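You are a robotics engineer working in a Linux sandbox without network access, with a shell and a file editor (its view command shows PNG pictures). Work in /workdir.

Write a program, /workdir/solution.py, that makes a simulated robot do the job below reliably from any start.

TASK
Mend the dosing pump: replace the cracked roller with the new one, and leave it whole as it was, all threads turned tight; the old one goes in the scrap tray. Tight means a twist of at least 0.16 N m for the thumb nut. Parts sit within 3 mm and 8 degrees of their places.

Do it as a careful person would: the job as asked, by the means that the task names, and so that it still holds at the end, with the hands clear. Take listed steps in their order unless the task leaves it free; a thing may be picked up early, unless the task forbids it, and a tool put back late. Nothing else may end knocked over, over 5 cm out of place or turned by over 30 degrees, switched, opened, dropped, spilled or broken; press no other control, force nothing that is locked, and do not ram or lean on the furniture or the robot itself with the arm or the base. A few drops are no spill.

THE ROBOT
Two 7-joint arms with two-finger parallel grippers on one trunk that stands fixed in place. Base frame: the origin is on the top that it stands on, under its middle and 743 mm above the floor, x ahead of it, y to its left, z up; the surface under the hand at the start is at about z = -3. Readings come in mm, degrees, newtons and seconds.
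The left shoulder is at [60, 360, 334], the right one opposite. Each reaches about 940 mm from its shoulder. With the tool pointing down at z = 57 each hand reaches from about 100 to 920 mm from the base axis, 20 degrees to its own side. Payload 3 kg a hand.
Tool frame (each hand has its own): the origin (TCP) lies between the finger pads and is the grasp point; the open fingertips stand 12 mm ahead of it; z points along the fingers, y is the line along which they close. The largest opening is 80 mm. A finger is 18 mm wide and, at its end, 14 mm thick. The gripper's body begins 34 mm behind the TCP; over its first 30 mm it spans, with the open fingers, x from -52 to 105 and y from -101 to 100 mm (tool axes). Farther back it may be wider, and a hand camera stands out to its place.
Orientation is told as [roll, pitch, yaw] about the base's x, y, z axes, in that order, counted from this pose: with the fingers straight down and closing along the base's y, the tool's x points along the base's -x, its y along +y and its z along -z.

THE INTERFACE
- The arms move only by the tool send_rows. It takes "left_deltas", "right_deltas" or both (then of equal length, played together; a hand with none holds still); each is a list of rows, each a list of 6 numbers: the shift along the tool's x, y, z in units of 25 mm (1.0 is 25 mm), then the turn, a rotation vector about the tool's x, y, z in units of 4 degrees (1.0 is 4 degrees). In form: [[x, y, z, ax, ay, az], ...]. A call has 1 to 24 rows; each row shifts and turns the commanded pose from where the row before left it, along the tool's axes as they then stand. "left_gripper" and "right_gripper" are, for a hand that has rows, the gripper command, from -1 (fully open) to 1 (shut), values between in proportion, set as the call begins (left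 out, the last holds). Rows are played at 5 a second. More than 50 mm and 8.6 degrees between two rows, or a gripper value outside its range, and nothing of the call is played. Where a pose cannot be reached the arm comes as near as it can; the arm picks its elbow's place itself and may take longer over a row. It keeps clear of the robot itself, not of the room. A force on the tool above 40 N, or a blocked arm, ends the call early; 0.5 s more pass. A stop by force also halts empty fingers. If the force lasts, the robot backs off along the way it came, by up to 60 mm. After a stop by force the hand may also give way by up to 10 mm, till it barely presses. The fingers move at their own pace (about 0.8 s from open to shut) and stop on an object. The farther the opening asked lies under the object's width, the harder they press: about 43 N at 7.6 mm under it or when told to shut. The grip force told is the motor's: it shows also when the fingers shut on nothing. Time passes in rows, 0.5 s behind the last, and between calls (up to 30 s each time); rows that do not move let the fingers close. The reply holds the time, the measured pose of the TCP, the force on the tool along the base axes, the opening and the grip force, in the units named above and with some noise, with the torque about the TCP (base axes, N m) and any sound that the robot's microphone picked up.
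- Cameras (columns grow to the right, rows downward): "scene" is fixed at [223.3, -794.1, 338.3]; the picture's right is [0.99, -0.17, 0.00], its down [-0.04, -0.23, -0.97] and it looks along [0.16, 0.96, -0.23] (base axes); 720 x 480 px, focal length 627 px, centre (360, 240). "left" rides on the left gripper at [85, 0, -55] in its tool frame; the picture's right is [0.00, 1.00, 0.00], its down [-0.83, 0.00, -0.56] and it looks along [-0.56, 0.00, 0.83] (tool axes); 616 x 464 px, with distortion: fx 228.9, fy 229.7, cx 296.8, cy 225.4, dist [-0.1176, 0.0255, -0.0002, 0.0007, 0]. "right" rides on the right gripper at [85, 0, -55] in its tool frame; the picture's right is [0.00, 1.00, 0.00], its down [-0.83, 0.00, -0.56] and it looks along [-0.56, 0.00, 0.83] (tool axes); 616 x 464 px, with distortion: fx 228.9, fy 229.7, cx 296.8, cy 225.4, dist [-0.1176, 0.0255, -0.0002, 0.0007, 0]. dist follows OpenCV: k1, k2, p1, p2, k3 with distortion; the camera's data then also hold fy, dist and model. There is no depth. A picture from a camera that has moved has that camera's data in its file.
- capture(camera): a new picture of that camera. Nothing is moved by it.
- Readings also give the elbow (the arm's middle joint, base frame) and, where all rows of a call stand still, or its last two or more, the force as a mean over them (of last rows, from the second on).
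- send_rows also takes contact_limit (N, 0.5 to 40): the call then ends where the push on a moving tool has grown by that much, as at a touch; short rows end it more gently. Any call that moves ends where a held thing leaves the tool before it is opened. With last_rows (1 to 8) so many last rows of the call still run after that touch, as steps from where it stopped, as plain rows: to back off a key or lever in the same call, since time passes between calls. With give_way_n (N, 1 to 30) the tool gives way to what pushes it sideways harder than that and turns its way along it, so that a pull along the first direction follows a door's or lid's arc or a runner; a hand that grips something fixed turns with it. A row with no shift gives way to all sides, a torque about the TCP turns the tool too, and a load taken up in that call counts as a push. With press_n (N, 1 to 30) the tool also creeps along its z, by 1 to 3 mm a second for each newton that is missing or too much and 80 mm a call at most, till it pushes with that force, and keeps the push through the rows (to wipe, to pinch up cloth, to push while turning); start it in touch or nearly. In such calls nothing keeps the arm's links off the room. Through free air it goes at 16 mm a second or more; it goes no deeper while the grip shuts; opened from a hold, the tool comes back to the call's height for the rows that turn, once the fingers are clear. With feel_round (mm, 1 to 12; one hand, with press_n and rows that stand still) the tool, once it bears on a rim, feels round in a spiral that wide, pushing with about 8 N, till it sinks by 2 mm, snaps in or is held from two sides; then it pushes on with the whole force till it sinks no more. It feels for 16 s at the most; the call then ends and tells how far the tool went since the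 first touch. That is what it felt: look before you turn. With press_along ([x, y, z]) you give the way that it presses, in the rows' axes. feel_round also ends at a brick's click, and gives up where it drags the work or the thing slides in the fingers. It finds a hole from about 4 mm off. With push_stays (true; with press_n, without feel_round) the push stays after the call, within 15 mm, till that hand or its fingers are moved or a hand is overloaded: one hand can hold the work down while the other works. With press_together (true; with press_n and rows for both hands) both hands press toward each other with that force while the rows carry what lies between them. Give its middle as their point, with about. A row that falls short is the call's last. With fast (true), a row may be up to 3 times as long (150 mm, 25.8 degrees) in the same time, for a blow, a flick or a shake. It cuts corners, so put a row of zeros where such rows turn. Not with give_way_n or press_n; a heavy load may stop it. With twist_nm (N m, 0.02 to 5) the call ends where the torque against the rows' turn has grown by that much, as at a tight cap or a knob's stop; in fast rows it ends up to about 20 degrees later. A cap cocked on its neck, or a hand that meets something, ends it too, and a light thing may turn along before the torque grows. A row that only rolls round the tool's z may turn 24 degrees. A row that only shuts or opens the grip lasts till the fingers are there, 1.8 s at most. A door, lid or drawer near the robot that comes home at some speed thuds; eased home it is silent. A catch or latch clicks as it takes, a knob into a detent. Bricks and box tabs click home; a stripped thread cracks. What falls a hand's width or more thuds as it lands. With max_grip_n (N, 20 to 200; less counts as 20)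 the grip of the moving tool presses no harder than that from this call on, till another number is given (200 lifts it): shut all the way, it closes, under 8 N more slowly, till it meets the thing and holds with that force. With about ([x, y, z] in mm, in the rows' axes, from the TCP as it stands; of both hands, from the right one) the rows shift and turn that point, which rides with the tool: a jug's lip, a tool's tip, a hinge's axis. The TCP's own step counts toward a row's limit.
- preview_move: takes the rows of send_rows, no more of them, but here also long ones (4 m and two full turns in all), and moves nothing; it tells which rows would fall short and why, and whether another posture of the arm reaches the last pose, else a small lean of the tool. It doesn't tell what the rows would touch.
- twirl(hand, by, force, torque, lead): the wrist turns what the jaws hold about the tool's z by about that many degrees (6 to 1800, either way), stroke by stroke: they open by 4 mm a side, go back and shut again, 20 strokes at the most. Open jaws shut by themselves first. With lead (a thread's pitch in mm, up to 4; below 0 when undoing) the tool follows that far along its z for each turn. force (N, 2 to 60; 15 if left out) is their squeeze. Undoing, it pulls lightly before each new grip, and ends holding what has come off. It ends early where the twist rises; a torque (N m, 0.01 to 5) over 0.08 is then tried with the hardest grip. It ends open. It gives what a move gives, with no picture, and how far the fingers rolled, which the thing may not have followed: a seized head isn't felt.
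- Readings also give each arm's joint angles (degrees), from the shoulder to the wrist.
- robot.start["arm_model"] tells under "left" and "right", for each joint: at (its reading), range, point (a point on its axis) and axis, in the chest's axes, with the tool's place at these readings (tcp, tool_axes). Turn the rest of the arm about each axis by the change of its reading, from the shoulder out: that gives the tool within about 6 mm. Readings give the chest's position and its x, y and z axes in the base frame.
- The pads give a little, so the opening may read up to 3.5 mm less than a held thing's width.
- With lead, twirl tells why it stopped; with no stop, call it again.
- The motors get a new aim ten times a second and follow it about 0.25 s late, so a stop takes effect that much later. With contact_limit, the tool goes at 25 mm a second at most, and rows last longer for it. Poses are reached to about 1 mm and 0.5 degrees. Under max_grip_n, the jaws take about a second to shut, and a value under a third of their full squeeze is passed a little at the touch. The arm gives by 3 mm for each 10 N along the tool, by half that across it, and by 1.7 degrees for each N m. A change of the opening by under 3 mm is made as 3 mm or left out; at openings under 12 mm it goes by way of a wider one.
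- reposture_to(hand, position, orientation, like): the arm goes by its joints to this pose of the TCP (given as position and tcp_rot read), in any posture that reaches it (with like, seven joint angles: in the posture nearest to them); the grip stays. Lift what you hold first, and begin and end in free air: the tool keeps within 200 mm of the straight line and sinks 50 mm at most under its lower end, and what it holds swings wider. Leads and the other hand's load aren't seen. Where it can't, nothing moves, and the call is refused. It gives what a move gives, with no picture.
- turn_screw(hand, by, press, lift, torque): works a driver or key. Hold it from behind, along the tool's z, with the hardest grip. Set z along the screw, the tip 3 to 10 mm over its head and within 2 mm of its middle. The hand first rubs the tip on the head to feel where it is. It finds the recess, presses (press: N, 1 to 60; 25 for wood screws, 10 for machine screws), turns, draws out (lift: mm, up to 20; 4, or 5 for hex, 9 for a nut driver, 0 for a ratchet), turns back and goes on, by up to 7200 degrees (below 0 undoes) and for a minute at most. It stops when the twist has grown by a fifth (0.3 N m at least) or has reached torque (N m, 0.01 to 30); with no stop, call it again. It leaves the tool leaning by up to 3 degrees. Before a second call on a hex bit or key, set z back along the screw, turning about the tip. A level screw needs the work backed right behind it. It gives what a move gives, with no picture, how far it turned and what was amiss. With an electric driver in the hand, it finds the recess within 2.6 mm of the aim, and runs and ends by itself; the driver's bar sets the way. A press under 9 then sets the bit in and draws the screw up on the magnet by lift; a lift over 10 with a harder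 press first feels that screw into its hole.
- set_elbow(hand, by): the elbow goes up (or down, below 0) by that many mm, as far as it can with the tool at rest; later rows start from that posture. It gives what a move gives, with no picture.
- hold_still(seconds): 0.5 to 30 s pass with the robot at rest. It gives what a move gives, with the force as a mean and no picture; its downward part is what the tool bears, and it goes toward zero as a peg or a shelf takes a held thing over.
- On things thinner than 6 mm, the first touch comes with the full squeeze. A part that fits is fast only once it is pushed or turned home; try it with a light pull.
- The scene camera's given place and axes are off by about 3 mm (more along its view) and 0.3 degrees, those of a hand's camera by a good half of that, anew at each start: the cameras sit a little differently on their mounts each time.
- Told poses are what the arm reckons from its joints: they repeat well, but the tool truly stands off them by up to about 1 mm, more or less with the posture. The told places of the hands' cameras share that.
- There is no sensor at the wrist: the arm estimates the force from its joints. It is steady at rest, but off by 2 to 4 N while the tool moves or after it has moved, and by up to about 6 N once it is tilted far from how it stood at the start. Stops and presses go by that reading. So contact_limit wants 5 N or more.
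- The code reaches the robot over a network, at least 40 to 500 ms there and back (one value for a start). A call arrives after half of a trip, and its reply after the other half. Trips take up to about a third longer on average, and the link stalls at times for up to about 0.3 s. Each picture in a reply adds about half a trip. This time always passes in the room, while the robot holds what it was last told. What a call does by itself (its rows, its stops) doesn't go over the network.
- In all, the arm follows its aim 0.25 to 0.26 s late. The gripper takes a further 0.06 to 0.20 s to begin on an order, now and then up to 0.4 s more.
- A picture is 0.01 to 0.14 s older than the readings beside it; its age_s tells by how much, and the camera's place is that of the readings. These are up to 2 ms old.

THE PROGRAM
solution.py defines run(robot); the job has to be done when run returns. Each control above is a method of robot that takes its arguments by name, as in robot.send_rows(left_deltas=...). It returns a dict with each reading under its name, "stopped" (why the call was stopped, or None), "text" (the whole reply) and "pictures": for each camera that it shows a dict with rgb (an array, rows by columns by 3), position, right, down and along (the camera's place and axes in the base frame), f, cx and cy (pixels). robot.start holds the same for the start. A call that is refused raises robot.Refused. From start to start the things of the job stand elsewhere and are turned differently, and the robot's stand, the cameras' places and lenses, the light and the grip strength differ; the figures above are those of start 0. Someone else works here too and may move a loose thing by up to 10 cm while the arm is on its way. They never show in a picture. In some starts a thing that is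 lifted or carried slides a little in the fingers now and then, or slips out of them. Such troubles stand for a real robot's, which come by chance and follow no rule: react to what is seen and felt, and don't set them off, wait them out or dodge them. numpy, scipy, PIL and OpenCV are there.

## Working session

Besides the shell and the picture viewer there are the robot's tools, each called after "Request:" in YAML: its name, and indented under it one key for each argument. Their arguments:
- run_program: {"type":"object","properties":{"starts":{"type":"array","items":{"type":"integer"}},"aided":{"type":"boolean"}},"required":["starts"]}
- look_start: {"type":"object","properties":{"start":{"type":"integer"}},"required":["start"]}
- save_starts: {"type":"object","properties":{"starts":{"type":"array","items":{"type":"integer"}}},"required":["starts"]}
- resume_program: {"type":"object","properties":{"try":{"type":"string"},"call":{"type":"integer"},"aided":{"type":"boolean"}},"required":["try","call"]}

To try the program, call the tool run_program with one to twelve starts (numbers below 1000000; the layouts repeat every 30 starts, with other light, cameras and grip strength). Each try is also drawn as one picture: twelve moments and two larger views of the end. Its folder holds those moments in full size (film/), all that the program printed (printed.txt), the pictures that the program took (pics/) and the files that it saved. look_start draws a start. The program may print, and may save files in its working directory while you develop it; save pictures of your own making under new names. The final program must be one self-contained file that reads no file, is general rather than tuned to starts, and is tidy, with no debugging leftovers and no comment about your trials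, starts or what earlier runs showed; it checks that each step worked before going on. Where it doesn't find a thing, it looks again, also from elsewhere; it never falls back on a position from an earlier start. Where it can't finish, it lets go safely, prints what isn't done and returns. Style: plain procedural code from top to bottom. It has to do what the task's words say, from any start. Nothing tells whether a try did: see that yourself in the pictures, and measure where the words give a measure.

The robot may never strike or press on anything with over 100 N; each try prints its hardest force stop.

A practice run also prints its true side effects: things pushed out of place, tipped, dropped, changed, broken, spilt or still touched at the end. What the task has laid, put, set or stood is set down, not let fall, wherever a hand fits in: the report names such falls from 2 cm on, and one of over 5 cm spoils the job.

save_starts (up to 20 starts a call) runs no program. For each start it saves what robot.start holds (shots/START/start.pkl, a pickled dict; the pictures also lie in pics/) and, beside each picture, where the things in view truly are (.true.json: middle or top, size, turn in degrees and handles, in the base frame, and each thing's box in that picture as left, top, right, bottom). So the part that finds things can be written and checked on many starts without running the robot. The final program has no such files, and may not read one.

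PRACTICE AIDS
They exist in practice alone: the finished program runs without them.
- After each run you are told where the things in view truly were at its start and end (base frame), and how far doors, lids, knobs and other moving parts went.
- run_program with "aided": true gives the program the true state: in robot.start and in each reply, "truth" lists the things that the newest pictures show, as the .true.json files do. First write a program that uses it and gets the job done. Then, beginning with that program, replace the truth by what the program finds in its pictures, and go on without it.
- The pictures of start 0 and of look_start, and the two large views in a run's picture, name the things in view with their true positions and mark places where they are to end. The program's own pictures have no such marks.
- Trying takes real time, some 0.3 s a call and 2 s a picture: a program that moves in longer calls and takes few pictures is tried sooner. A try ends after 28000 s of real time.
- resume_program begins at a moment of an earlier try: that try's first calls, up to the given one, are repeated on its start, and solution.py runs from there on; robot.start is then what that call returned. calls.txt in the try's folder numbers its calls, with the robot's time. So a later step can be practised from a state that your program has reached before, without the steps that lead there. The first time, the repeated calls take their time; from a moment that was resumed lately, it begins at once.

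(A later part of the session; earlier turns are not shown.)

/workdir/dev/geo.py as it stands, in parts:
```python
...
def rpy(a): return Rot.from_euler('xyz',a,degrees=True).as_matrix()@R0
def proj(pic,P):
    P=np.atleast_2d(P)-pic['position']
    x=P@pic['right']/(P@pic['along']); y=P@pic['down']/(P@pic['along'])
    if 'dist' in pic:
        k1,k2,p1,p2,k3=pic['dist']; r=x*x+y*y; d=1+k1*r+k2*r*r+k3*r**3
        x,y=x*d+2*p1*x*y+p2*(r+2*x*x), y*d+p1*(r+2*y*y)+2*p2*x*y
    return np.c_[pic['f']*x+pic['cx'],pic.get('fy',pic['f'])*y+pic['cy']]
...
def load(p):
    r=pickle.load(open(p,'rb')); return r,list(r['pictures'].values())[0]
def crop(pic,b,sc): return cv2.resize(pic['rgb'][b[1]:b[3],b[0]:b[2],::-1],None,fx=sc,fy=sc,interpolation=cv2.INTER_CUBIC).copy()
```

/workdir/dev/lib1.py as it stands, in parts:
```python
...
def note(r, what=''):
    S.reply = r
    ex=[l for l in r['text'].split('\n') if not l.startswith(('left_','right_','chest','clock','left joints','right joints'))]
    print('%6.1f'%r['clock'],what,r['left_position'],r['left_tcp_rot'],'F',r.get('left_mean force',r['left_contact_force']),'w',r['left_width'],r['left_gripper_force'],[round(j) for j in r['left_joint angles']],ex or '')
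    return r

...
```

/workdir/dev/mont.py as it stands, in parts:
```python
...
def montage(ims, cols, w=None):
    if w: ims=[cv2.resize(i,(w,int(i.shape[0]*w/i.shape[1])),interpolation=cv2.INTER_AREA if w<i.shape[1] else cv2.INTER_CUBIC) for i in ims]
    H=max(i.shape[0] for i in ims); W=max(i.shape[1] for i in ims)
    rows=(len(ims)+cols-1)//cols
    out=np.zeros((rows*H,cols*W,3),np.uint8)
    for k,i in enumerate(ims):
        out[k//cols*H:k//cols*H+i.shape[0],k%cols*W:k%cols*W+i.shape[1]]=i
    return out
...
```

View /workdir/dev/m.png

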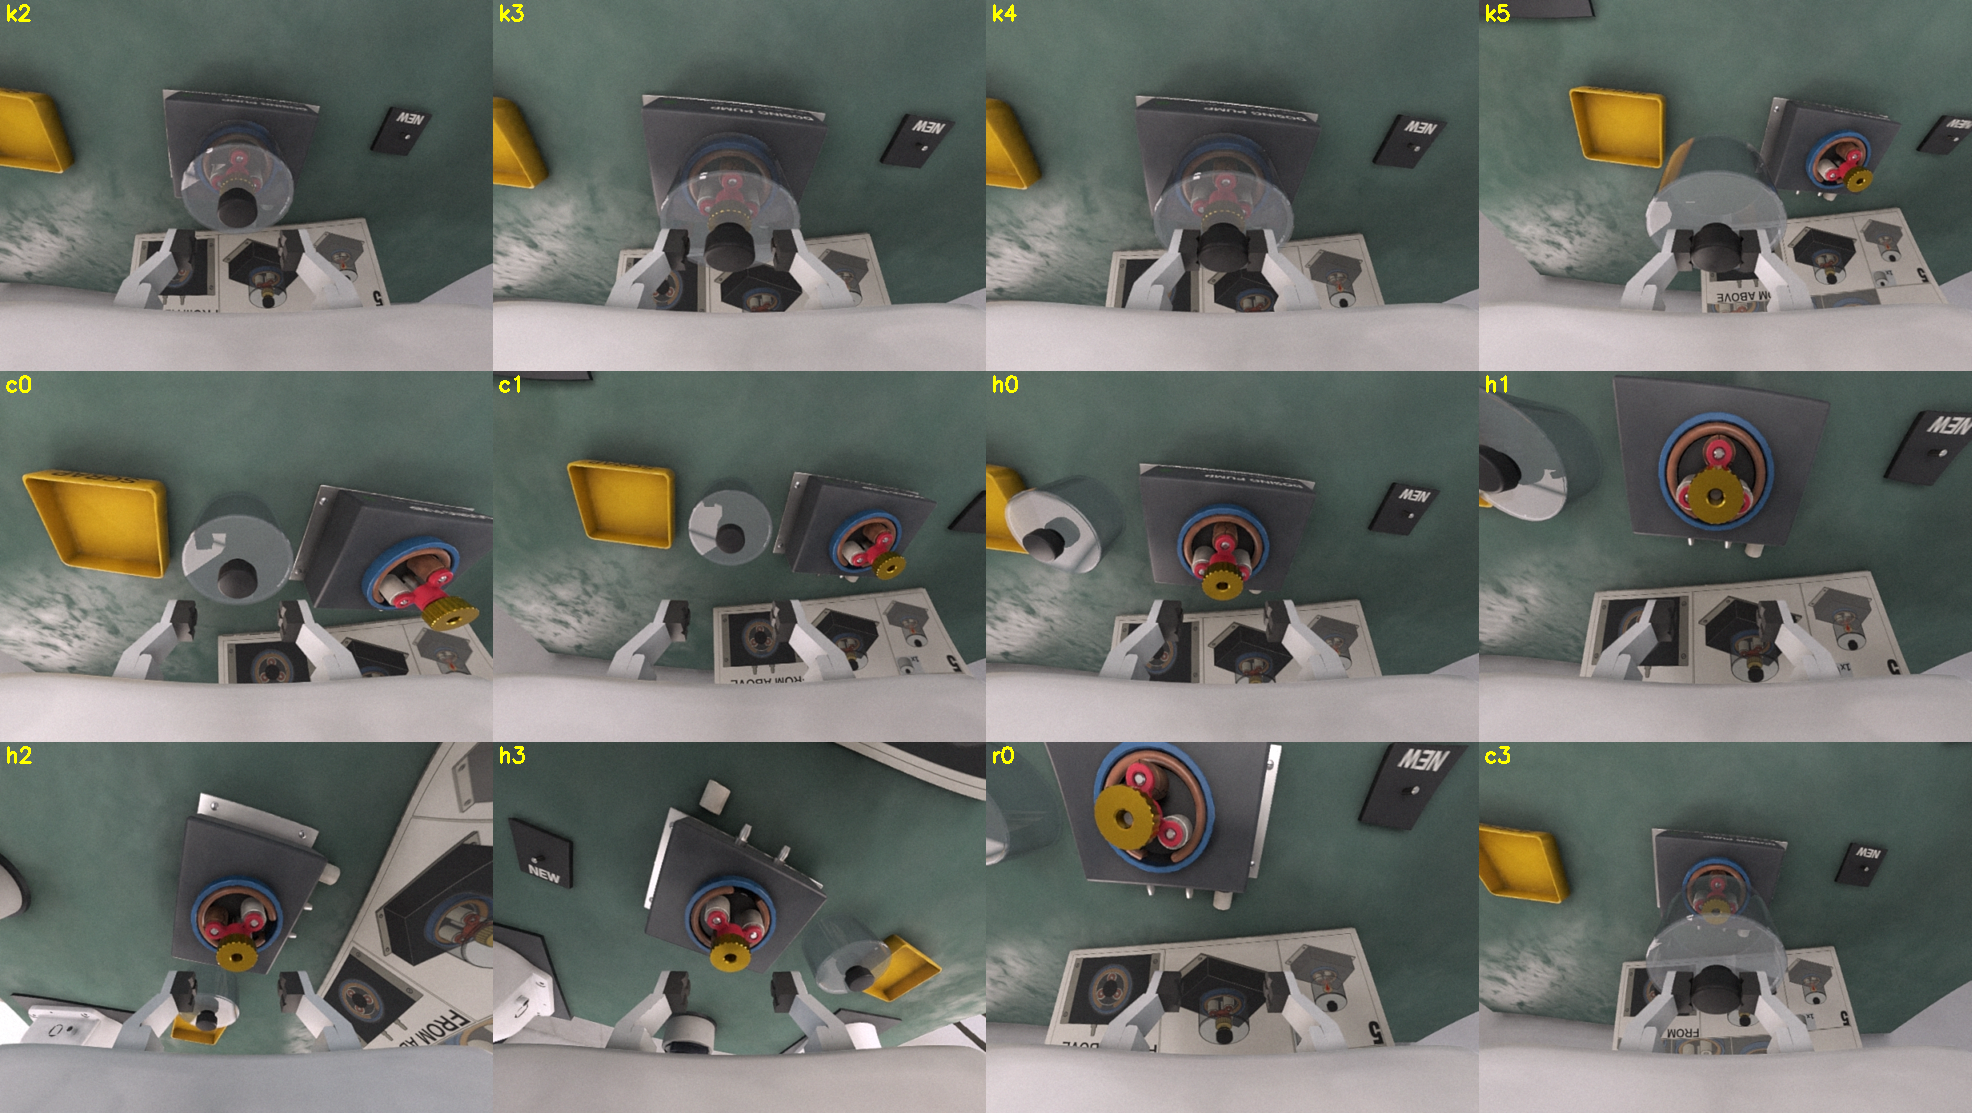

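```bash
cd /workdir; cat > dev/lay.py <<'E'
import json,glob,numpy as np,sys
def truth(s):
    T={}
    for f in glob.glob(f'shots/{s}/pics/*.true.json'):
        for t in json.load(open(f))['things']: T[t['name']]=t
    return T
if __name__=='__main__':
  for s in map(int,sys.argv[1:]):
    T=truth(s); p=np.array(T['thumb nut']['centre']); yaw=T['thumb nut']['yaw']+90
    a=np.radians(yaw); R=np.array([[np.cos(a),np.sin(a)],[-np.sin(a),np.cos(a)]])
    rel=lambda n: np.round(R@(np.array(T[n]['centre'])-p)[:2]).astype(int).tolist() if n in T else None
    n=T.get('new roller'); L=T['leaflet']
    print(s,p[:2].astype(int).tolist(),int(yaw),'s%.2f'%(T['pump cover']['size'][0]/90),'tray',rel('scrap tray'),'new',rel('new roller'),n and (n['centre'],n['tilt'],n['yaw']),'leaf',rel('leaflet'),int(L['yaw']+90-yaw),[int(v) for v in L['size']])
E
python dev/lay.py $(seq 0 39)
```

```text
0 [362, 101] -4 s1.00 tray [-1, -280] new [-195, -53] ([164.0, 62.0, 8.0], 0, -17.0) leaf [266, 55] 16 [427, 196, 270]
1 [367, 90] -2 s0.96 tray None new [-112, 47] ([257.0, 141.0, 6.0], 0, 3.0) leaf [305, -43] -10 [391, 179, 247]
2 [309, 25] -5 s0.96 tray [-3, -279] new [79, 52] ([392.0, 70.0, 4.0], 90, -98.0) leaf [237, 48] 11 [402, 184, 254]
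3 [324, 55] -7 s1.02 tray None new [31, 135] ([371.0, 185.0, 8.0], 0, 39.0) leaf [258, 29] -16 [455, 208, 287]
4 [338, 65] 2 s1.00 tray [-1, -280] new [68, 237] ([398.0, 304.0, 1.0], 0, 160.0) leaf [290, 25] -19 [403, 185, 254]
5 [320, 12] -6 s0.96 tray [-2, -280] new [-4, 126] ([329.0, 138.0, 7.0], 0, -149.0) leaf [223, -86] -4 [422, 194, 267]
6 [332, 105] -7 s0.96 tray None new [-87, 234] ([274.0, 348.0, 3.0], 0, -98.0) leaf [226, -103] -14 [425, 195, 268]
7 [282, 62] 5 s0.97 tray None new [-22, 276] ([236.0, 335.0, 5.0], 0, -149.0) leaf [265, -45] 20 [436, 200, 275]
8 [328, 111] -2 s0.98 tray [-1, -280] new [121, 289] ([459.0, 396.0, 5.0], 0, 101.0) leaf [238, 31] 6 [421, 193, 266]
9 [375, 73] -3 s0.99 tray [-1, -280] new [95, -141] ([462.0, -73.0, 3.0], 0, 106.0) leaf [283, -131] -10 [399, 183, 252]
10 [363, -27] 4 s0.96 tray [-2, -281] new None None leaf [209, -77] 0 [445, 204, 281]
11 [284, 96] -2 s0.96 tray None new [115, 59] ([401.0, 151.0, 8.0], 0, 134.0) leaf [308, -63] 15 [392, 180, 248]
12 [274, 118] 3 s0.96 tray None new [-127, 7] ([147.0, 118.0, 5.0], 0, 95.0) leaf [281, -80] 18 [418, 192, 264]
13 [358, 134] -3 s0.97 tray [-1, -280] new [-140, -38] ([216.0, 103.0, 7.0], 0, 57.0) leaf [339, -2] -1 [409, 188, 258]
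14 [343, -1] -6 s1.02 tray [-2, -280] new [-14, 313] ([362.0, 312.0, 7.0], 0, -153.0) leaf [221, 50] -17 [424, 194, 268]
15 [317, 59] -3 s1.02 tray [3, -280] new [-45, -97] ([267.0, -36.0, 7.0], 18, 20.0) leaf [261, 80] 11 [453, 208, 286]
16 [306, -18] -4 s1.01 tray [0, -280] new [-103, 156] ([214.0, 145.0, 10.0], 0, -96.0) leaf [262, -124] -12 [435, 199, 275]
17 [343, 115] -6 s0.99 tray None new [-85, 64] ([265.0, 188.0, 8.0], 0, -91.0) leaf [264, 78] -20 [411, 188, 259]
18 [252, 132] 7 s0.97 tray None new [-22, 130] ([214.0, 258.0, 1.0], 0, 30.0) leaf [225, 1] -3 [400, 183, 252]
19 [363, 14] 7 s1.02 tray [-1, -280] new [-41, 291] ([287.0, 298.0, 3.0], 0, 80.0) leaf [244, -64] 11 [429, 197, 271]
20 [311, 141] 1 s0.96 tray None new [16, 136] ([325.0, 277.0, 4.0], 0, 46.0) leaf [279, -58] 12 [453, 208, 286]
21 [337, -9] 6 s1.00 tray [-2, -280] new [49, 276] ([357.0, 271.0, 4.0], 0, 7.0) leaf [278, -20] -10 [453, 208, 286]
22 [355, 137] 1 s0.98 tray [-2, -280] new [-162, -70] ([194.0, 64.0, 7.0], 0, 141.0) leaf [265, -102] -7 [436, 200, 275]
23 [357, 51] 1 s0.98 tray [1, -280] new [-119, 140] ([236.0, 189.0, 4.0], 0, -114.0) leaf [291, 123] 7 [407, 187, 257]
24 [327, 82] 2 s0.97 tray None new [104, 13] ([430.0, 99.0, 10.0], 0, -147.0) leaf [268, -113] 8 [437, 200, 276]
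25 [305, 97] -2 s0.99 tray [1, -280] new [93, 72] ([400.0, 166.0, 6.0], 0, 176.0) leaf [250, -63] -7 [437, 200, 276]
26 [300, 75] -2 s1.00 tray [-3, -280] new [26, 179] ([332.0, 253.0, 4.0], 0, -26.0) leaf [202, 3] 6 [447, 205, 283]
27 [313, 111] 1 s0.99 tray [-1, -280] new [73, -110] ([388.0, 2.0, 3.0], 0, -114.0) leaf [252, -21] -5 [413, 189, 261]
28 [262, -46] -7 s1.02 tray [0, -280] new None None leaf [244, -101] 14 [424, 194, 268]
29 [271, 97] 4 s1.01 tray None new [52, -176] ([335.0, -75.0, 6.0], 0, 172.0) leaf [284, 62] 21 [392, 180, 247]
30 [362, 101] -4 s1.00 tray [-1, -280] new [-195, -52] ([164.0, 63.0, 8.0], 0, -17.0) leaf [266, 55] 16 [427, 196, 270]
31 [367, 90] -2 s0.96 tray [-1, -280] new [-112, 47] ([257.0, 141.0, 6.0], 0, 3.0) leaf [305, -43] -10 [391, 179, 247]
32 [309, 25] -5 s0.96 tray [-3, -279] new [79, 52] ([392.0, 70.0, 4.0], 90, -98.0) leaf [237, 48] 11 [402, 184, 254]
33 [324, 55] -7 s1.02 tray None new [31, 135] ([371.0, 185.0, 8.0], 0, 39.0) leaf [258, 29] -16 [455, 208, 287]
34 [338, 65] 2 s1.00 tray None new [68, 237] ([398.0, 304.0, 1.0], 0, 160.0) leaf [290, 26] -19 [403, 185, 254]
35 [320, 12] -6 s0.96 tray None new [-5, 126] ([328.0, 138.0, 7.0], 0, -149.0) leaf [223, -86] -4 [422, 194, 267]
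36 [332, 105] -7 s0.96 tray [0, -280] new [-87, 234] ([274.0, 348.0, 3.0], 0, -98.0) leaf [226, -103] -14 [425, 195, 268]
37 [282, 62] 5 s0.97 tray [1, -280] new [-22, 276] ([236.0, 335.0, 5.0], 0, -149.0) leaf [265, -45] 20 [436, 200, 275]
38 [328, 111] -2 s0.98 tray None new [121, 289] ([459.0, 396.0, 5.0], 0, 101.0) leaf [238, 31] 6 [421, 193, 266]
39 [375, 73] -3 s0.99 tray [-1, -280] new [95, -141] ([462.0, -73.0, 3.0], 0, 106.0) leaf [283, -131] -10 [399, 183, 252]
```

```bash
cd /workdir; cat > dev/t1.py <<'E'
import sys; sys.path.insert(0,'dev')
from geo import *; from mont import montage
ims=[]
for s in range(1,13):
    r,pic=load(f'runs/016_start{s}/r0.pkl')
    T={t['name']:t for t in r['truth']}
    if 'new roller' not in T: print(s,'none'); continue
    c=np.array(T['new roller']['centre']); uv=proj(pic,c)[0].astype(int); print(s,c,T['thumb nut']['centre'] if 'thumb nut' in T else '',T['new roller']['tilt'])
    x,y=np.clip(uv[0]-50,0,516),np.clip(uv[1]-50,0,364)
    ims.append(crop(pic,(x,y,x+100,y+100),3))
for s in range(1,13):
    r,pic=load(f'runs/016_start{s}/s2.pkl')
    ims.append(cv2.resize(crop(pic,(0,0,616,400),1),(300,300),interpolation=cv2.INTER_AREA))
cv2.imwrite('dev/m.png',montage(ims,6))
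E
python dev/t1.py
```

```text
1 [257. 141.   6.] [367.0, 90.0, 86.0] 0
2 [392.  70.   4.] [309.0, 25.0, 86.0] 90
3 [371. 185.   8.] [324.0, 55.0, 95.0] 0
4 [398. 304.   1.] [338.0, 65.0, 86.0] 0
5 [329. 138.   7.] [320.0, 12.0, 88.0] 0
6 [274. 348.   3.] [332.0, 105.0, 84.0] 0
7 [236. 335.   5.] [282.0, 62.0, 86.0] 0
8 [459. 396.   5.] [328.0, 111.0, 88.0] 0
9 [462. -73.   3.] [375.0, 73.0, 86.0] 0
10 [263. 232.   1.] [363.0, -27.0, 82.0] 0
11 [401. 151.   8.] [284.0, 96.0, 88.0] 0
12 [147. 118.   5.] [274.0, 118.0, 86.0] 0
```

View /workdir/dev/m.png

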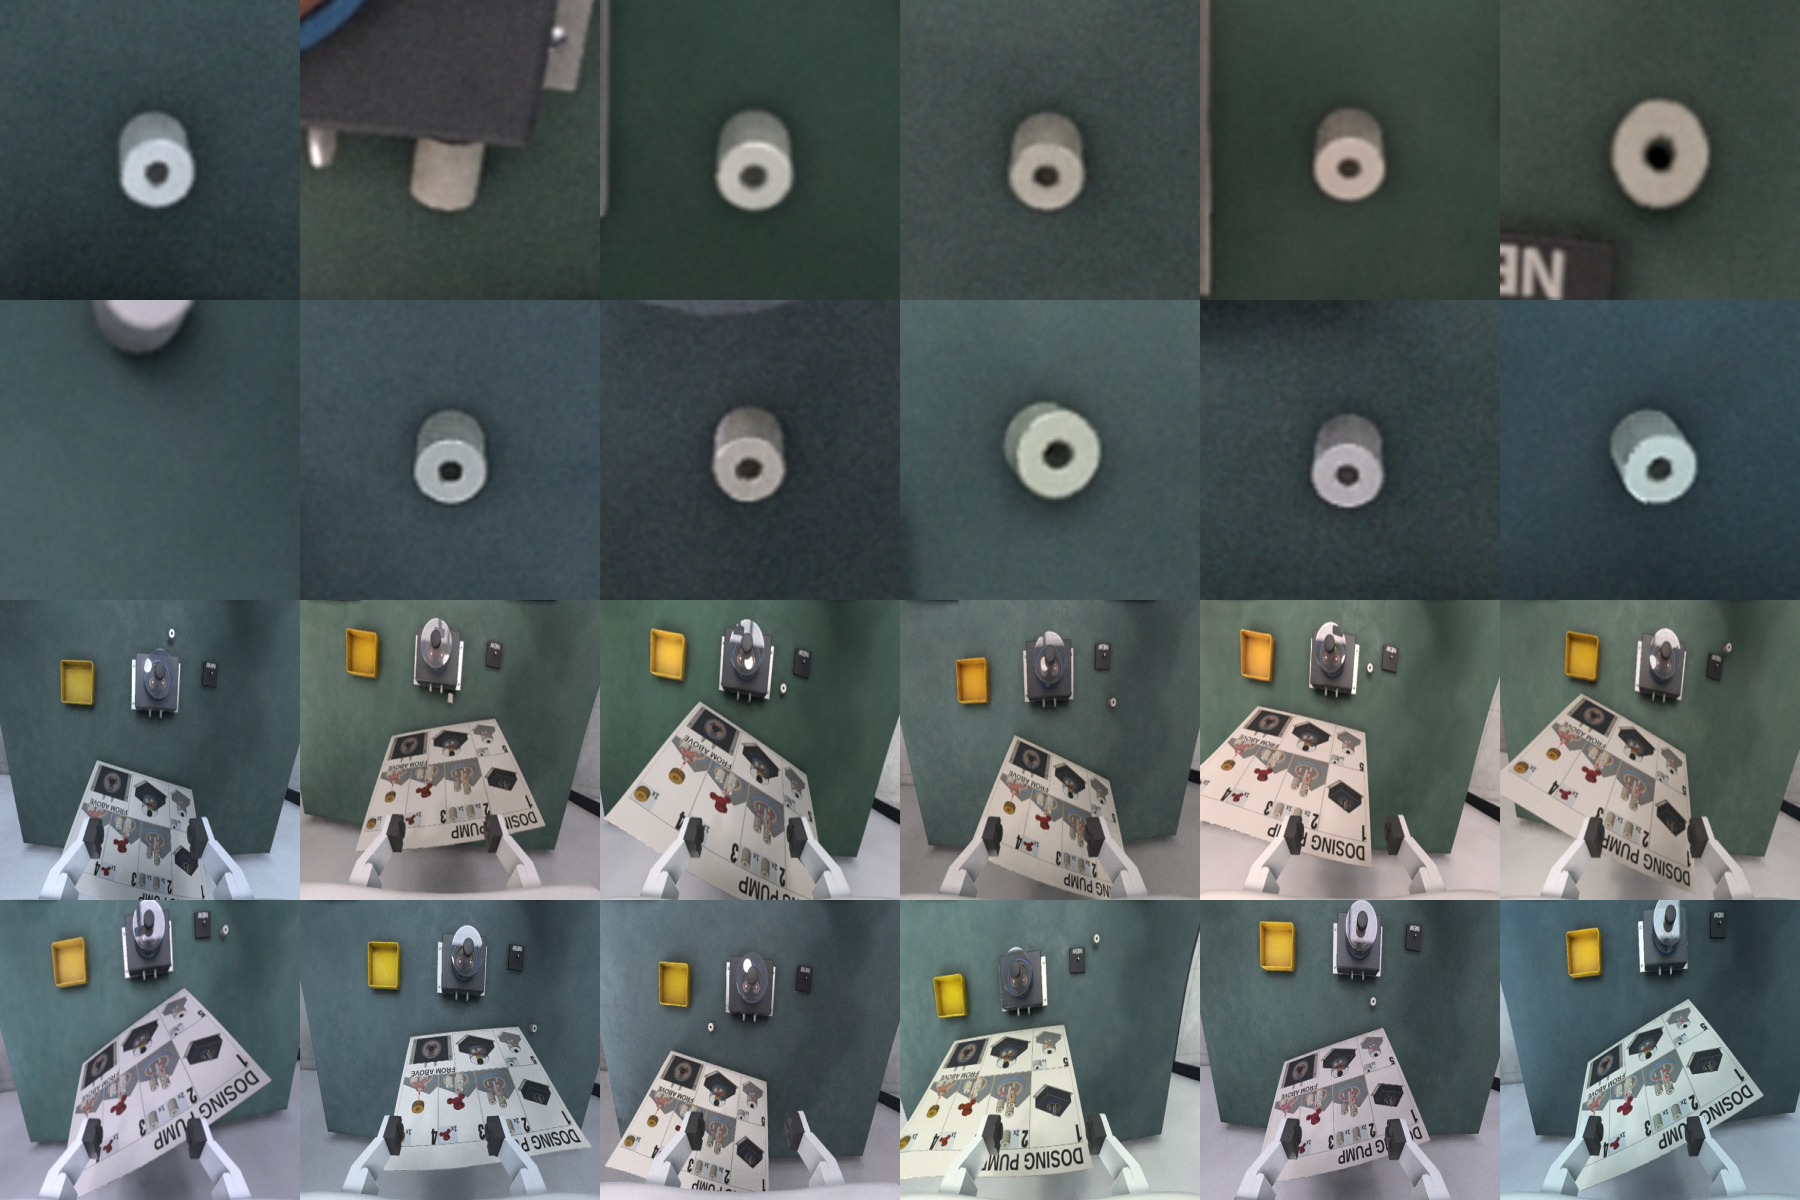

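```bash
cd /workdir; cat > dev/t2.py <<'E'
import sys; sys.path.insert(0,'dev')
from geo import *; from mont import montage
from lay import truth
def col(pic,P,k=2):
    out=[]
    for u,v in proj(pic,P).round().astype(int):
        if k<=u<616-k and k<=v<385: out.append(pic['rgb'][v-k:v+k+1,u-k:u+k+1].reshape(-1,3).mean(0))
    return np.array(out)
f=lambda c:'%3d %5.2f %5.2f'%(c.mean(),np.log(c[0]/c[1]),np.log(c[2]/c[1]))
print('   body            fingers        | table         (a range)   | box            | knob           | nut           | plate         | ring')
for s in range(1,13):
    T=truth(s); c=np.array(T['thumb nut']['centre']); sc=T['pump cover']['size'][0]/90; tab=T['pump cover']['foot_top_z'][1]-128*sc
    r,pic=load(f'runs/016_start{s}/s3.pkl')
    im=pic['rgb'].astype(float)
    body=im[410:450,100:500].reshape(-1,3).mean(0)
    fi=im[340:380,120:480].reshape(-1,3); fi=fi[fi.sum(1)>np.percentile(fi.sum(1),92)].mean(0)
    P=np.array([[c[0]+x,c[1]+y,tab] for x in (-90,-70,0,60) for y in (-190,-150,-120,130,150,290,330)])
    t=col(pic,P); a=np.log(t[:,0]/t[:,1])
    bx=col(pic,[[c[0]-40,c[1]+y,tab+49] for y in (-55,55)]).mean(0)
    kn=col(pic,[[c[0],c[1],tab+128*sc]])[0]
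    r,p2=load(f'runs/016_start{s}/h1.pkl')
    nu=col(p2,[[c[0],c[1]+y,tab+103*sc] for y in (-9,9)]).mean(0)
    pl=col(p2,[[c[0]-18.5*sc,c[1]+y,tab+80*sc] for y in (-5.5,5.5)],1).mean(0)
    ri=col(p2,[[c[0],c[1]+y*sc,tab+60*sc] for y in (-38.5,38.5)],1).mean(0)
    print('%2d'%s,f(body),f(fi),'|',f(np.median(t,0)),'%5.2f %5.2f'%tuple(np.percentile(a,[10,90])),'|',f(bx),'|',f(kn),'|',f(nu),'|',f(pl),'|',f(ri))
E
python dev/t2.py
```

```text
   body            fingers        | table         (a range)   | box            | knob           | nut           | plate         | ring
 1 159 -0.08  0.11 193 -0.04  0.06 |  66 -0.25  0.05 -0.27 -0.23 |  67 -0.09  0.17 |  37 -0.07  0.17 |  69  0.09 -0.99 |  89  0.96 -0.41 |  80 -0.34  0.58
 2 165  0.05  0.00 178  0.05 -0.01 |  78 -0.16 -0.07 -0.19 -0.16 |  72  0.03  0.04 |  46  0.04  0.02 |  68  0.30 -1.63 |  83  0.95  0.11 |  82 -0.39  0.33
 3 183  0.00  0.01 209  0.01  0.00 |  74 -0.28 -0.10 -0.28 -0.24 |  63 -0.01  0.08 |  51 -0.01  0.03 |  64  0.25 -0.90 |  70  0.51 -0.19 |  69 -0.36  0.43
 4 157  0.03 -0.00 198  0.06 -0.03 |  79 -0.17 -0.03 -0.17 -0.14 |  56  0.01  0.08 |  42 -0.00  0.02 |  58  0.38 -1.25 |  66  1.00 -0.04 |  56 -0.40  0.55
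 5 166  0.08 -0.03 191  0.09 -0.05 |  86 -0.19 -0.13 -0.18 -0.14 |  72  0.06  0.02 |  46  0.07 -0.01 |  75  0.36 -1.14 |  82  1.21 -0.16 |  84 -0.44  0.36
 6 157  0.03 -0.01 189  0.06 -0.05 |  77 -0.17 -0.11 -0.18 -0.15 |  55  0.02  0.04 |  44  0.04 -0.01 |  56  0.36 -2.03 |  75  0.51 -0.18 |  71 -0.45  0.51
 7 202 -0.01  0.12 226  0.01  0.09 | 103 -0.27  0.04 -0.28 -0.24 |  84 -0.03  0.15 |  56 -0.03  0.14 |  71  0.26 -0.63 |  71  0.68  0.18 |  80 -0.46  0.46
 8 151 -0.07  0.07 214 -0.03  0.03 |  74 -0.22  0.08 -0.23 -0.21 |  58 -0.09  0.12 |  49 -0.05  0.13 |  80  0.25 -0.76 |  91  1.19  0.14 |  87 -0.52  0.47
 9 186  0.01  0.06 222  0.02  0.03 |  70 -0.16  0.05 -0.17 -0.14 |  59  0.01  0.12 |  51 -0.03  0.07 |  70  0.31 -0.92 |  84  1.09 -0.23 |  66 -0.25  0.45
10 186 -0.03 -0.04 210 -0.00 -0.08 |  84 -0.23 -0.00 -0.23 -0.21 |  61 -0.06  0.08 |  58 -0.03  0.02 |  74  0.27 -1.51 |  54  0.52 -0.26 |  53 -0.38  0.53
11 175  0.01  0.06 217  0.03  0.05 |  83 -0.19  0.01 -0.22 -0.18 |  80  0.00  0.10 |  53  0.03  0.10 |  69  0.28 -0.76 |  61  0.70 -0.07 |  63 -0.08  0.24
12 161 -0.14  0.06 212 -0.08 -0.01 |  70 -0.30  0.09 -0.31 -0.27 |  77 -0.15  0.09 |  50 -0.14  0.11 |  70  0.18 -0.97 |  63  0.71 -0.15 |  76 -0.63  0.49
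```

```bash
cd /workdir; cat > dev/t3.py <<'E'
import sys; sys.path.insert(0,'dev')
from geo import *; from mont import montage
ims=[]
for s,n in ((1,'s3'),(1,'c0'),(1,'k5')):
    r,pic=load(f'runs/016_start{s}/{n}.pkl')
    R=rpy(r['left_tcp_rot']); p=np.array(r['left_position']); print(r['left_width'])
    Z,Y=np.mgrid[20:-45:-1/7,-100:100:1/7]
    P=np.c_[np.full(Y.size,9.),Y.ravel(),Z.ravel()]@R.T+p
    uv=proj(pic,P).reshape(*Y.shape,2).astype(np.float32)
    im=cv2.remap(pic['rgb'][...,::-1].copy(),uv[...,0],uv[...,1],cv2.INTER_CUBIC)
    for y in range(-100,100,10): cv2.line(im,((y+100)*7,0),((y+100)*7,999),(0,255,255) if y==0 else (0,120,255),1); cv2.putText(im,str(y),((y+100)*7,12),0,.4,(0,255,255))
    for z in range(10,-45,-10): cv2.line(im,(0,(20-z)*7),(1400,(20-z)*7),(0,255,255) if z==0 else (0,120,255),1); cv2.putText(im,str(z),(0,(20-z)*7),0,.4,(0,255,255))
    ims.append(im)
cv2.imwrite('dev/m.png',montage(ims,1))
E
python dev/t3.py
```

```text
80.1
49.7
26.6
```

View /workdir/dev/m.png

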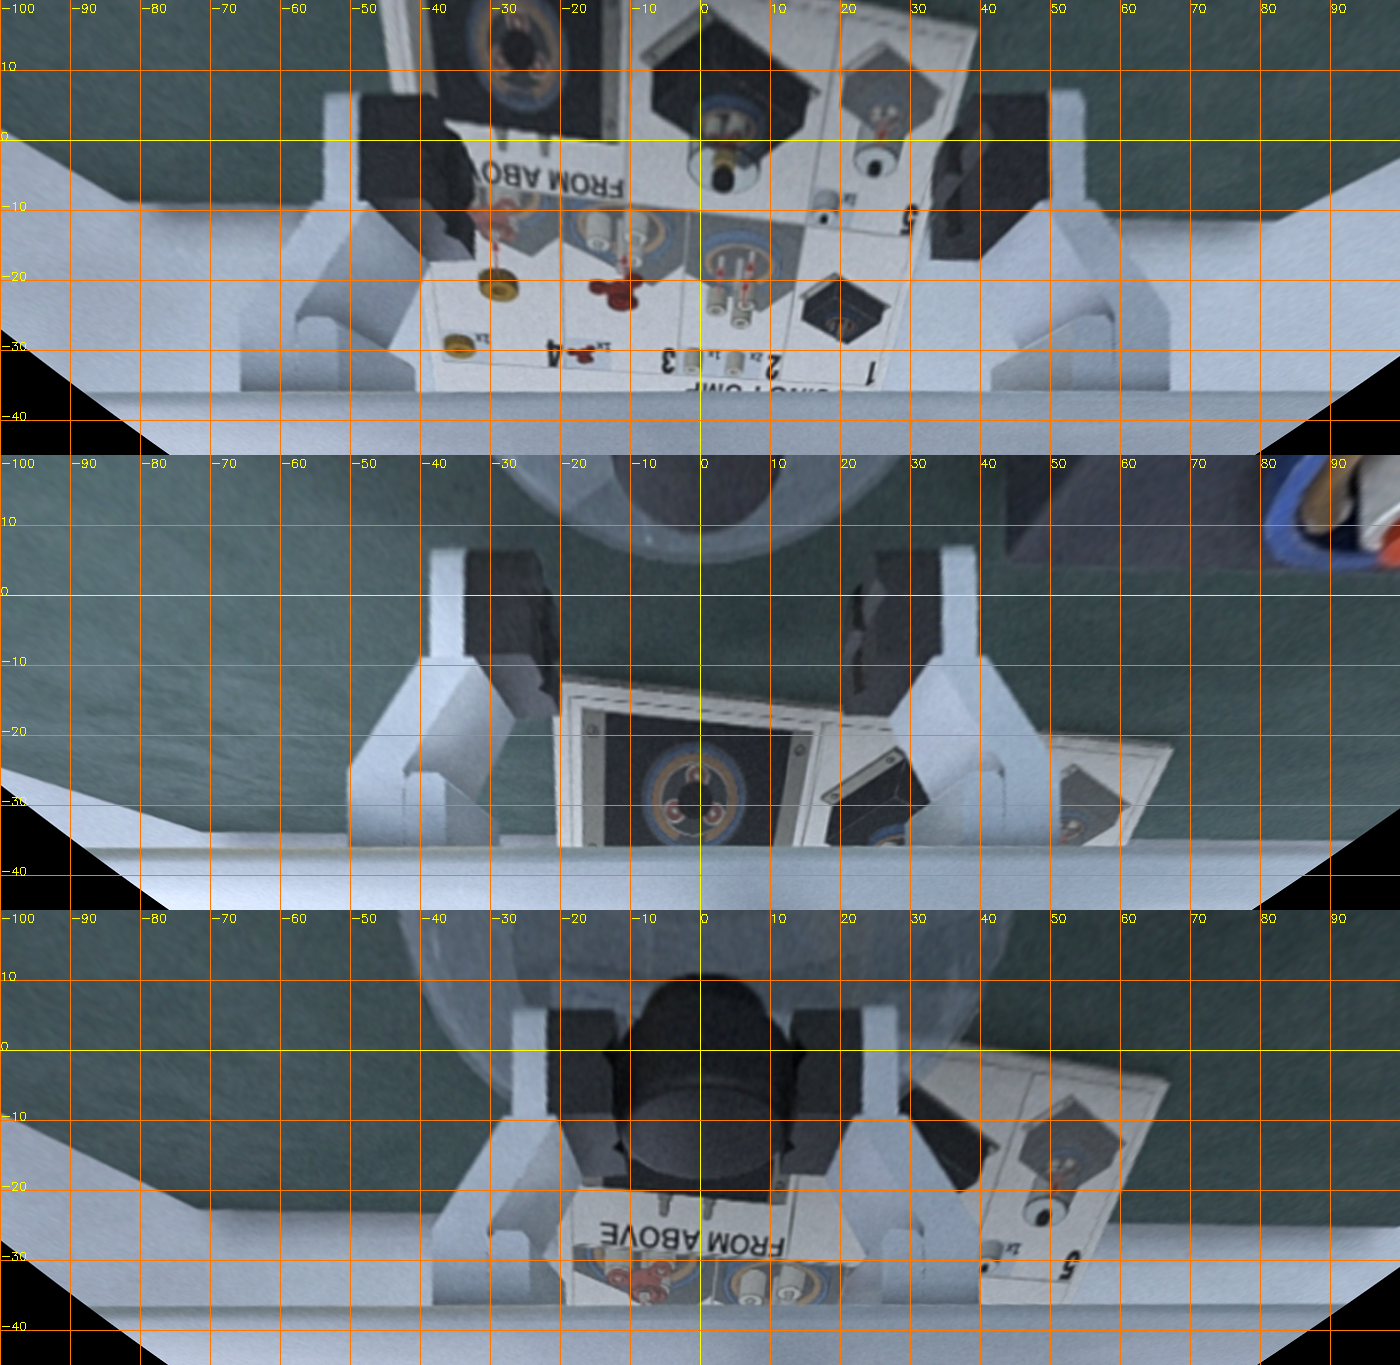

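```bash
cd /workdir; cat > dev/t4.py <<'E'
import sys; sys.path.insert(0,'dev')
from geo import *; from mont import montage
def ramp(v,a,b): return np.clip((v-a)/(b-a),0,1)
def maps(pic):
    rgb=cv2.GaussianBlur(pic['rgb'].astype(np.float32),(0,0),0.8)+3
    white=rgb[410:450,100:500].mean((0,1))
    r,g,b=np.log(rgb/white).transpose(2,0,1)
    L=np.log(rgb.mean(2)/white.mean())
    return dict(yellow=ramp(g-b,0.25,0.6)*ramp(r-g,0.75,0.55),red=ramp(r-g,0.45,0.8),blue=ramp(b-r,0.35,0.7),green=ramp(g-r,0.03,0.15),dark=ramp(L,-0.7,-1.5))
ims=[]
for s,n in ((4,'h0'),(9,'h1'),(12,'h2'),(7,'k2'),(3,'k1'),(11,'k0')):
    r,pic=load(f'runs/016_start{s}/{n}.pkl')
    b=(200,70,400,330) if n not in('h1','k0') else (200,20,400,280)
    M=maps(pic); ims.append(crop(pic,b,1.2))
    for k in M: ims.append(cv2.resize(np.dstack([(M[k][b[1]:b[3],b[0]:b[2]]*255).astype(np.uint8)]*3),None,fx=1.2,fy=1.2))
cv2.imwrite('dev/m.png',montage(ims,6))
E
python dev/t4.py
```

```text
(no output)
```

View /workdir/dev/m.png

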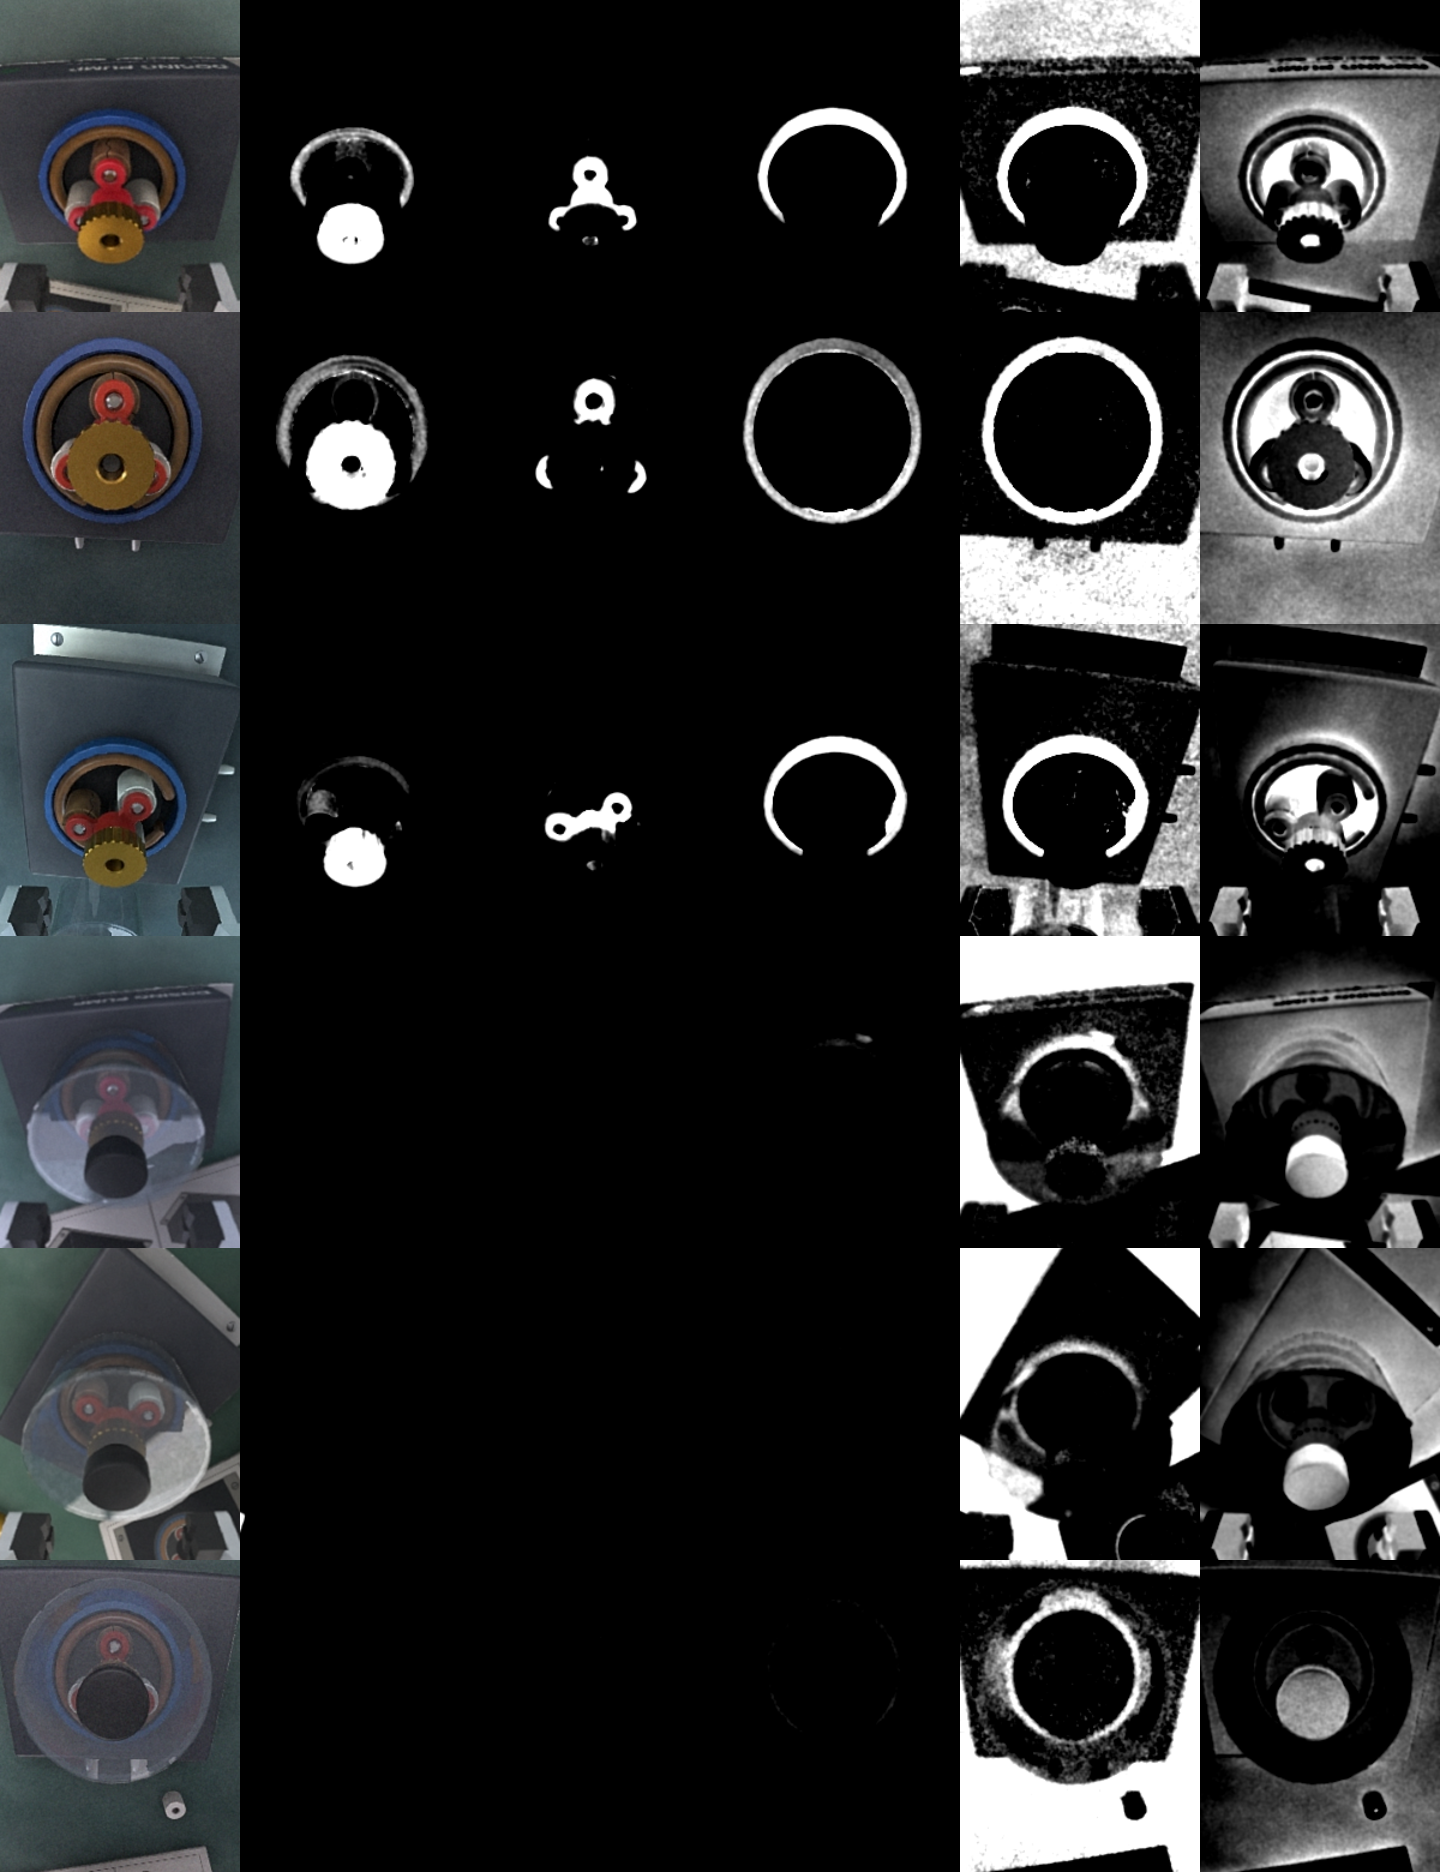

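```bash
cd /workdir; cat > dev/fit0.py <<'E'
import sys; sys.path.insert(0,'/workdir/dev')
from geo import *; from mont import montage
from scipy.optimize import minimize
def ramp(v,a,b): return np.clip((v-a)/(b-a),0,1)
def maps(pic):
    rgb=cv2.GaussianBlur(pic['rgb'].astype(np.float32),(0,0),0.7)+3
    white=rgb[410:450,100:500].mean((0,1))
    r,g,b=np.log(rgb/white).transpose(2,0,1)
    L=np.log(rgb.mean(2)/white.mean())
    green=ramp(cv2.GaussianBlur(g-r,(0,0),0.8),0.03,0.15)
    L-=np.median(L[:380][green[:380]>0.8])
    pic.update(yellow=ramp(g-b,0.3,0.7)*ramp(r-g,0.75,0.55),red=ramp(r-g,0.45,0.8),blue=ramp(b-r,0.25,0.6),green=green,dark=ramp(L,0.3,-0.9),pale=0.7*ramp(L,-0.1,1.1)+0.3*(1-green))
    return pic
A=np.linspace(0,2*np.pi,32,endpoint=False); CIRC=np.c_[np.cos(A),np.sin(A)]
def disc(r,z0,z1,top=1.,side=1.,at=(0,0)): return (r*CIRC+at,z0,z1,top,side)
def sketch(pic,solids,p,R,box,off=0):
    x0,y0,w,h=box; im=np.zeros((h*4,w*4),np.uint8)
    eye=R.T@(pic['position']+off-p)
    for out,z0,z1,top,side in solids:
        n=len(out); P=np.c_[np.r_[out,out],np.repeat([z0,z1],n)]@R.T+p-off
        uv=np.round(((proj(pic,P)-(x0,y0)+0.5)*4-0.5)*16).astype(np.int32)
        if z1>z0: cv2.fillConvexPoly(im,cv2.convexHull(uv),int(side*255),8,4)
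        if eye[2]>z1: cv2.fillConvexPoly(im,uv[n:],int(top*255),8,4)
    return cv2.resize(im,(w,h),interpolation=cv2.INTER_AREA).astype(np.float32)/255
def window(pic,solids,p,R,m=14):
    P=np.vstack([np.c_[o,np.full(len(o),z)] for o,z0,z1,_,_ in solids for z in (z0,z1)])@R.T+p
    uv=proj(pic,P); lo=np.maximum(uv.min(0)-m,0).astype(int); hi=np.minimum(uv.max(0)+m,(616,385)).astype(int)
    return (*lo,*(hi-lo))
def band(T,s=2.5): return cv2.GaussianBlur(T,(0,0),0.7)-cv2.GaussianBlur(T,(0,0),s)
def score(pic,key,solids,p,R,box,off=0):
    x0,y0,w,h=box; K=band(sketch(pic,solids,p,R,box,off)); F=band(pic[key][y0:y0+h,x0:x0+w])
    return (K*F).sum()/np.sqrt((K*K).sum()*(F*F).sum()+1e-9)
def nm(f,x0,steps,tol=0.02):
    x0=np.array(x0,float); steps=np.array(steps,float)
    for k in (1,0.4):
        r=minimize(lambda u:-f(x0+u*steps*k),np.zeros(len(x0)),method='Nelder-Mead',options=dict(initial_simplex=np.vstack([np.zeros(len(x0)),np.eye(len(x0))]),xatol=tol/k,fatol=1,maxfev=120*len(x0)))
        x0=x0+r.x*steps*k
    return x0,-r.fun
def toolR(pic):
    y=np.array(pic['right']); z=0.83*np.array(pic['along'])-0.56*np.array(pic['down']); z/=np.linalg.norm(z); return np.c_[np.cross(y,z),y,z]
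E
cat > dev/t5.py <<'E'
from fit0 import *
from lay import truth
import time
I=np.eye(3)
for s in range(1,13):
    t0=time.time()
    T=truth(s); sc=T['pump cover']['size'][0]/90; top=T['pump cover']['foot_top_z'][1]; c=np.array(T['thumb nut']['centre'])
    V=[maps(load(f'runs/016_start{s}/{n}.pkl')[1]) for n in ('k0','k1','k2')]
    H=[maps(load(f'runs/016_start{s}/{n}.pkl')[1]) for n in ('h0','h1','h2','h3')]
    nut=lambda r,h:[disc(r,-h,0)]
    p=np.array([c[0],c[1],top-25*sc])
    B=[window(v,nut(15,15),p,I) for v in H]
    f=lambda x:np.mean([score(v,'yellow',nut(x[5],x[6]),x[:3],I,b,toolR(v)@[x[3],x[4],0]) for v,b in zip(H,B)])
    x,q=nm(f,[*p,0,0,14.5,15],[1.5]*5+[.5,1])
    e=np.array([x[3],x[4],0])
    pk=np.array([c[0],c[1],top]); B=[window(v,nut(15,15),pk,I) for v in V]
    f=lambda y:np.mean([score(v,'dark',nut(y[3],y[4]),y[:3],I,b,toolR(v)@e) for v,b in zip(V,B)])
    y,qk=nm(f,[*pk,14.5,15],[1.5]*3+[.5,1])
    print(s,'s%.3f'%sc,'nut',np.round(x[:3]-p,1),'e',np.round(e[:2],1),'r,h',np.round(x[5:]/sc,2),'q%.2f'%q,'| knob',np.round(y[:3]-pk,1),np.round(y[3:]/sc,2),'q%.2f'%qk,'%.1fs'%(time.time()-t0))
E
cd dev; ln -sf ../runs runs; ln -sf ../shots shots; python t5.py
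```

```text
1 s0.956 nut [0.4 0.1 2.7] e [ 0.9 -0.1] r,h [14.23 17.14] q0.51 | knob [0.1 0.2 1.1] [14.29 21.93] q0.56 0.8s
2 s0.956 nut [-0.1 -0.1 -2.4] e [4.1 0.6] r,h [14.13 20.79] q0.57 | knob [-0.4  0.3 -3.8] [13.97 11.93] q0.74 1.0s
3 s1.022 nut [0.4 0.1 2.6] e [ 0.7 -0.2] r,h [13.82 15.37] q0.48 | knob [ 0.2 -0.1  0.6] [14.13 11.79] q0.69 0.7s
4 s1.000 nut [ 0.9 -0.1  1.3] e [1.  1.5] r,h [14.11 17.41] q0.47 | knob [0.5 0.1 0.1] [14.22 11.73] q0.67 0.8s
5 s0.956 nut [-0.4  0.1  0.1] e [1.8 1.1] r,h [13.97 18.11] q0.54 | knob [-0.5 -0.2 -2.1] [14.18 11.71] q0.76 0.8s
6 s0.956 nut [ 0.4 -0.3  3. ] e [ 0.5 -0.7] r,h [14.24 16.17] q0.48 | knob [ 0.1 -0.3  1.4] [14.14 21.87] q0.61 0.8s
7 s0.967 nut [-0.   0.5  1.7] e [1.  0.8] r,h [13.7 17.4] q0.52 | knob [-0.1  0.4  0.5] [14.08 21.87] q0.58 0.7s
8 s0.978 nut [-1.1  0.1 -0.9] e [2.  0.8] r,h [13.95 18.29] q0.49 | knob [-1.4  0.1 -2.2] [14.3  11.04] q0.74 0.7s
9 s0.989 nut [ 0.9 -0.5 -2.2] e [1.  0.6] r,h [14.14 16.46] q0.44 | knob [ 0.4 -0.2 -2.7] [13.93 11.88] q0.62 0.7s
10 s0.956 nut [-0.2 -0.5  1.2] e [-0.8  1. ] r,h [14.24 17.75] q0.49 | knob [-0.3 -0.4 -0.2] [14.12 21.89] q0.54 0.9s
11 s0.956 nut [-0.1 -0.4  3.6] e [0.1 1.8] r,h [13.63 18.75] q0.44 | knob [-0.  -0.2  2.6] [13.99 11.92] q0.69 0.8s
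12 s0.956 nut [ 0.6 -0.1  0.3] e [1.6 0.9] r,h [14.11 16.99] q0.52 | knob [ 0.4 -0.  -1.2] [14.19 21.65] q0.49 0.7s
```

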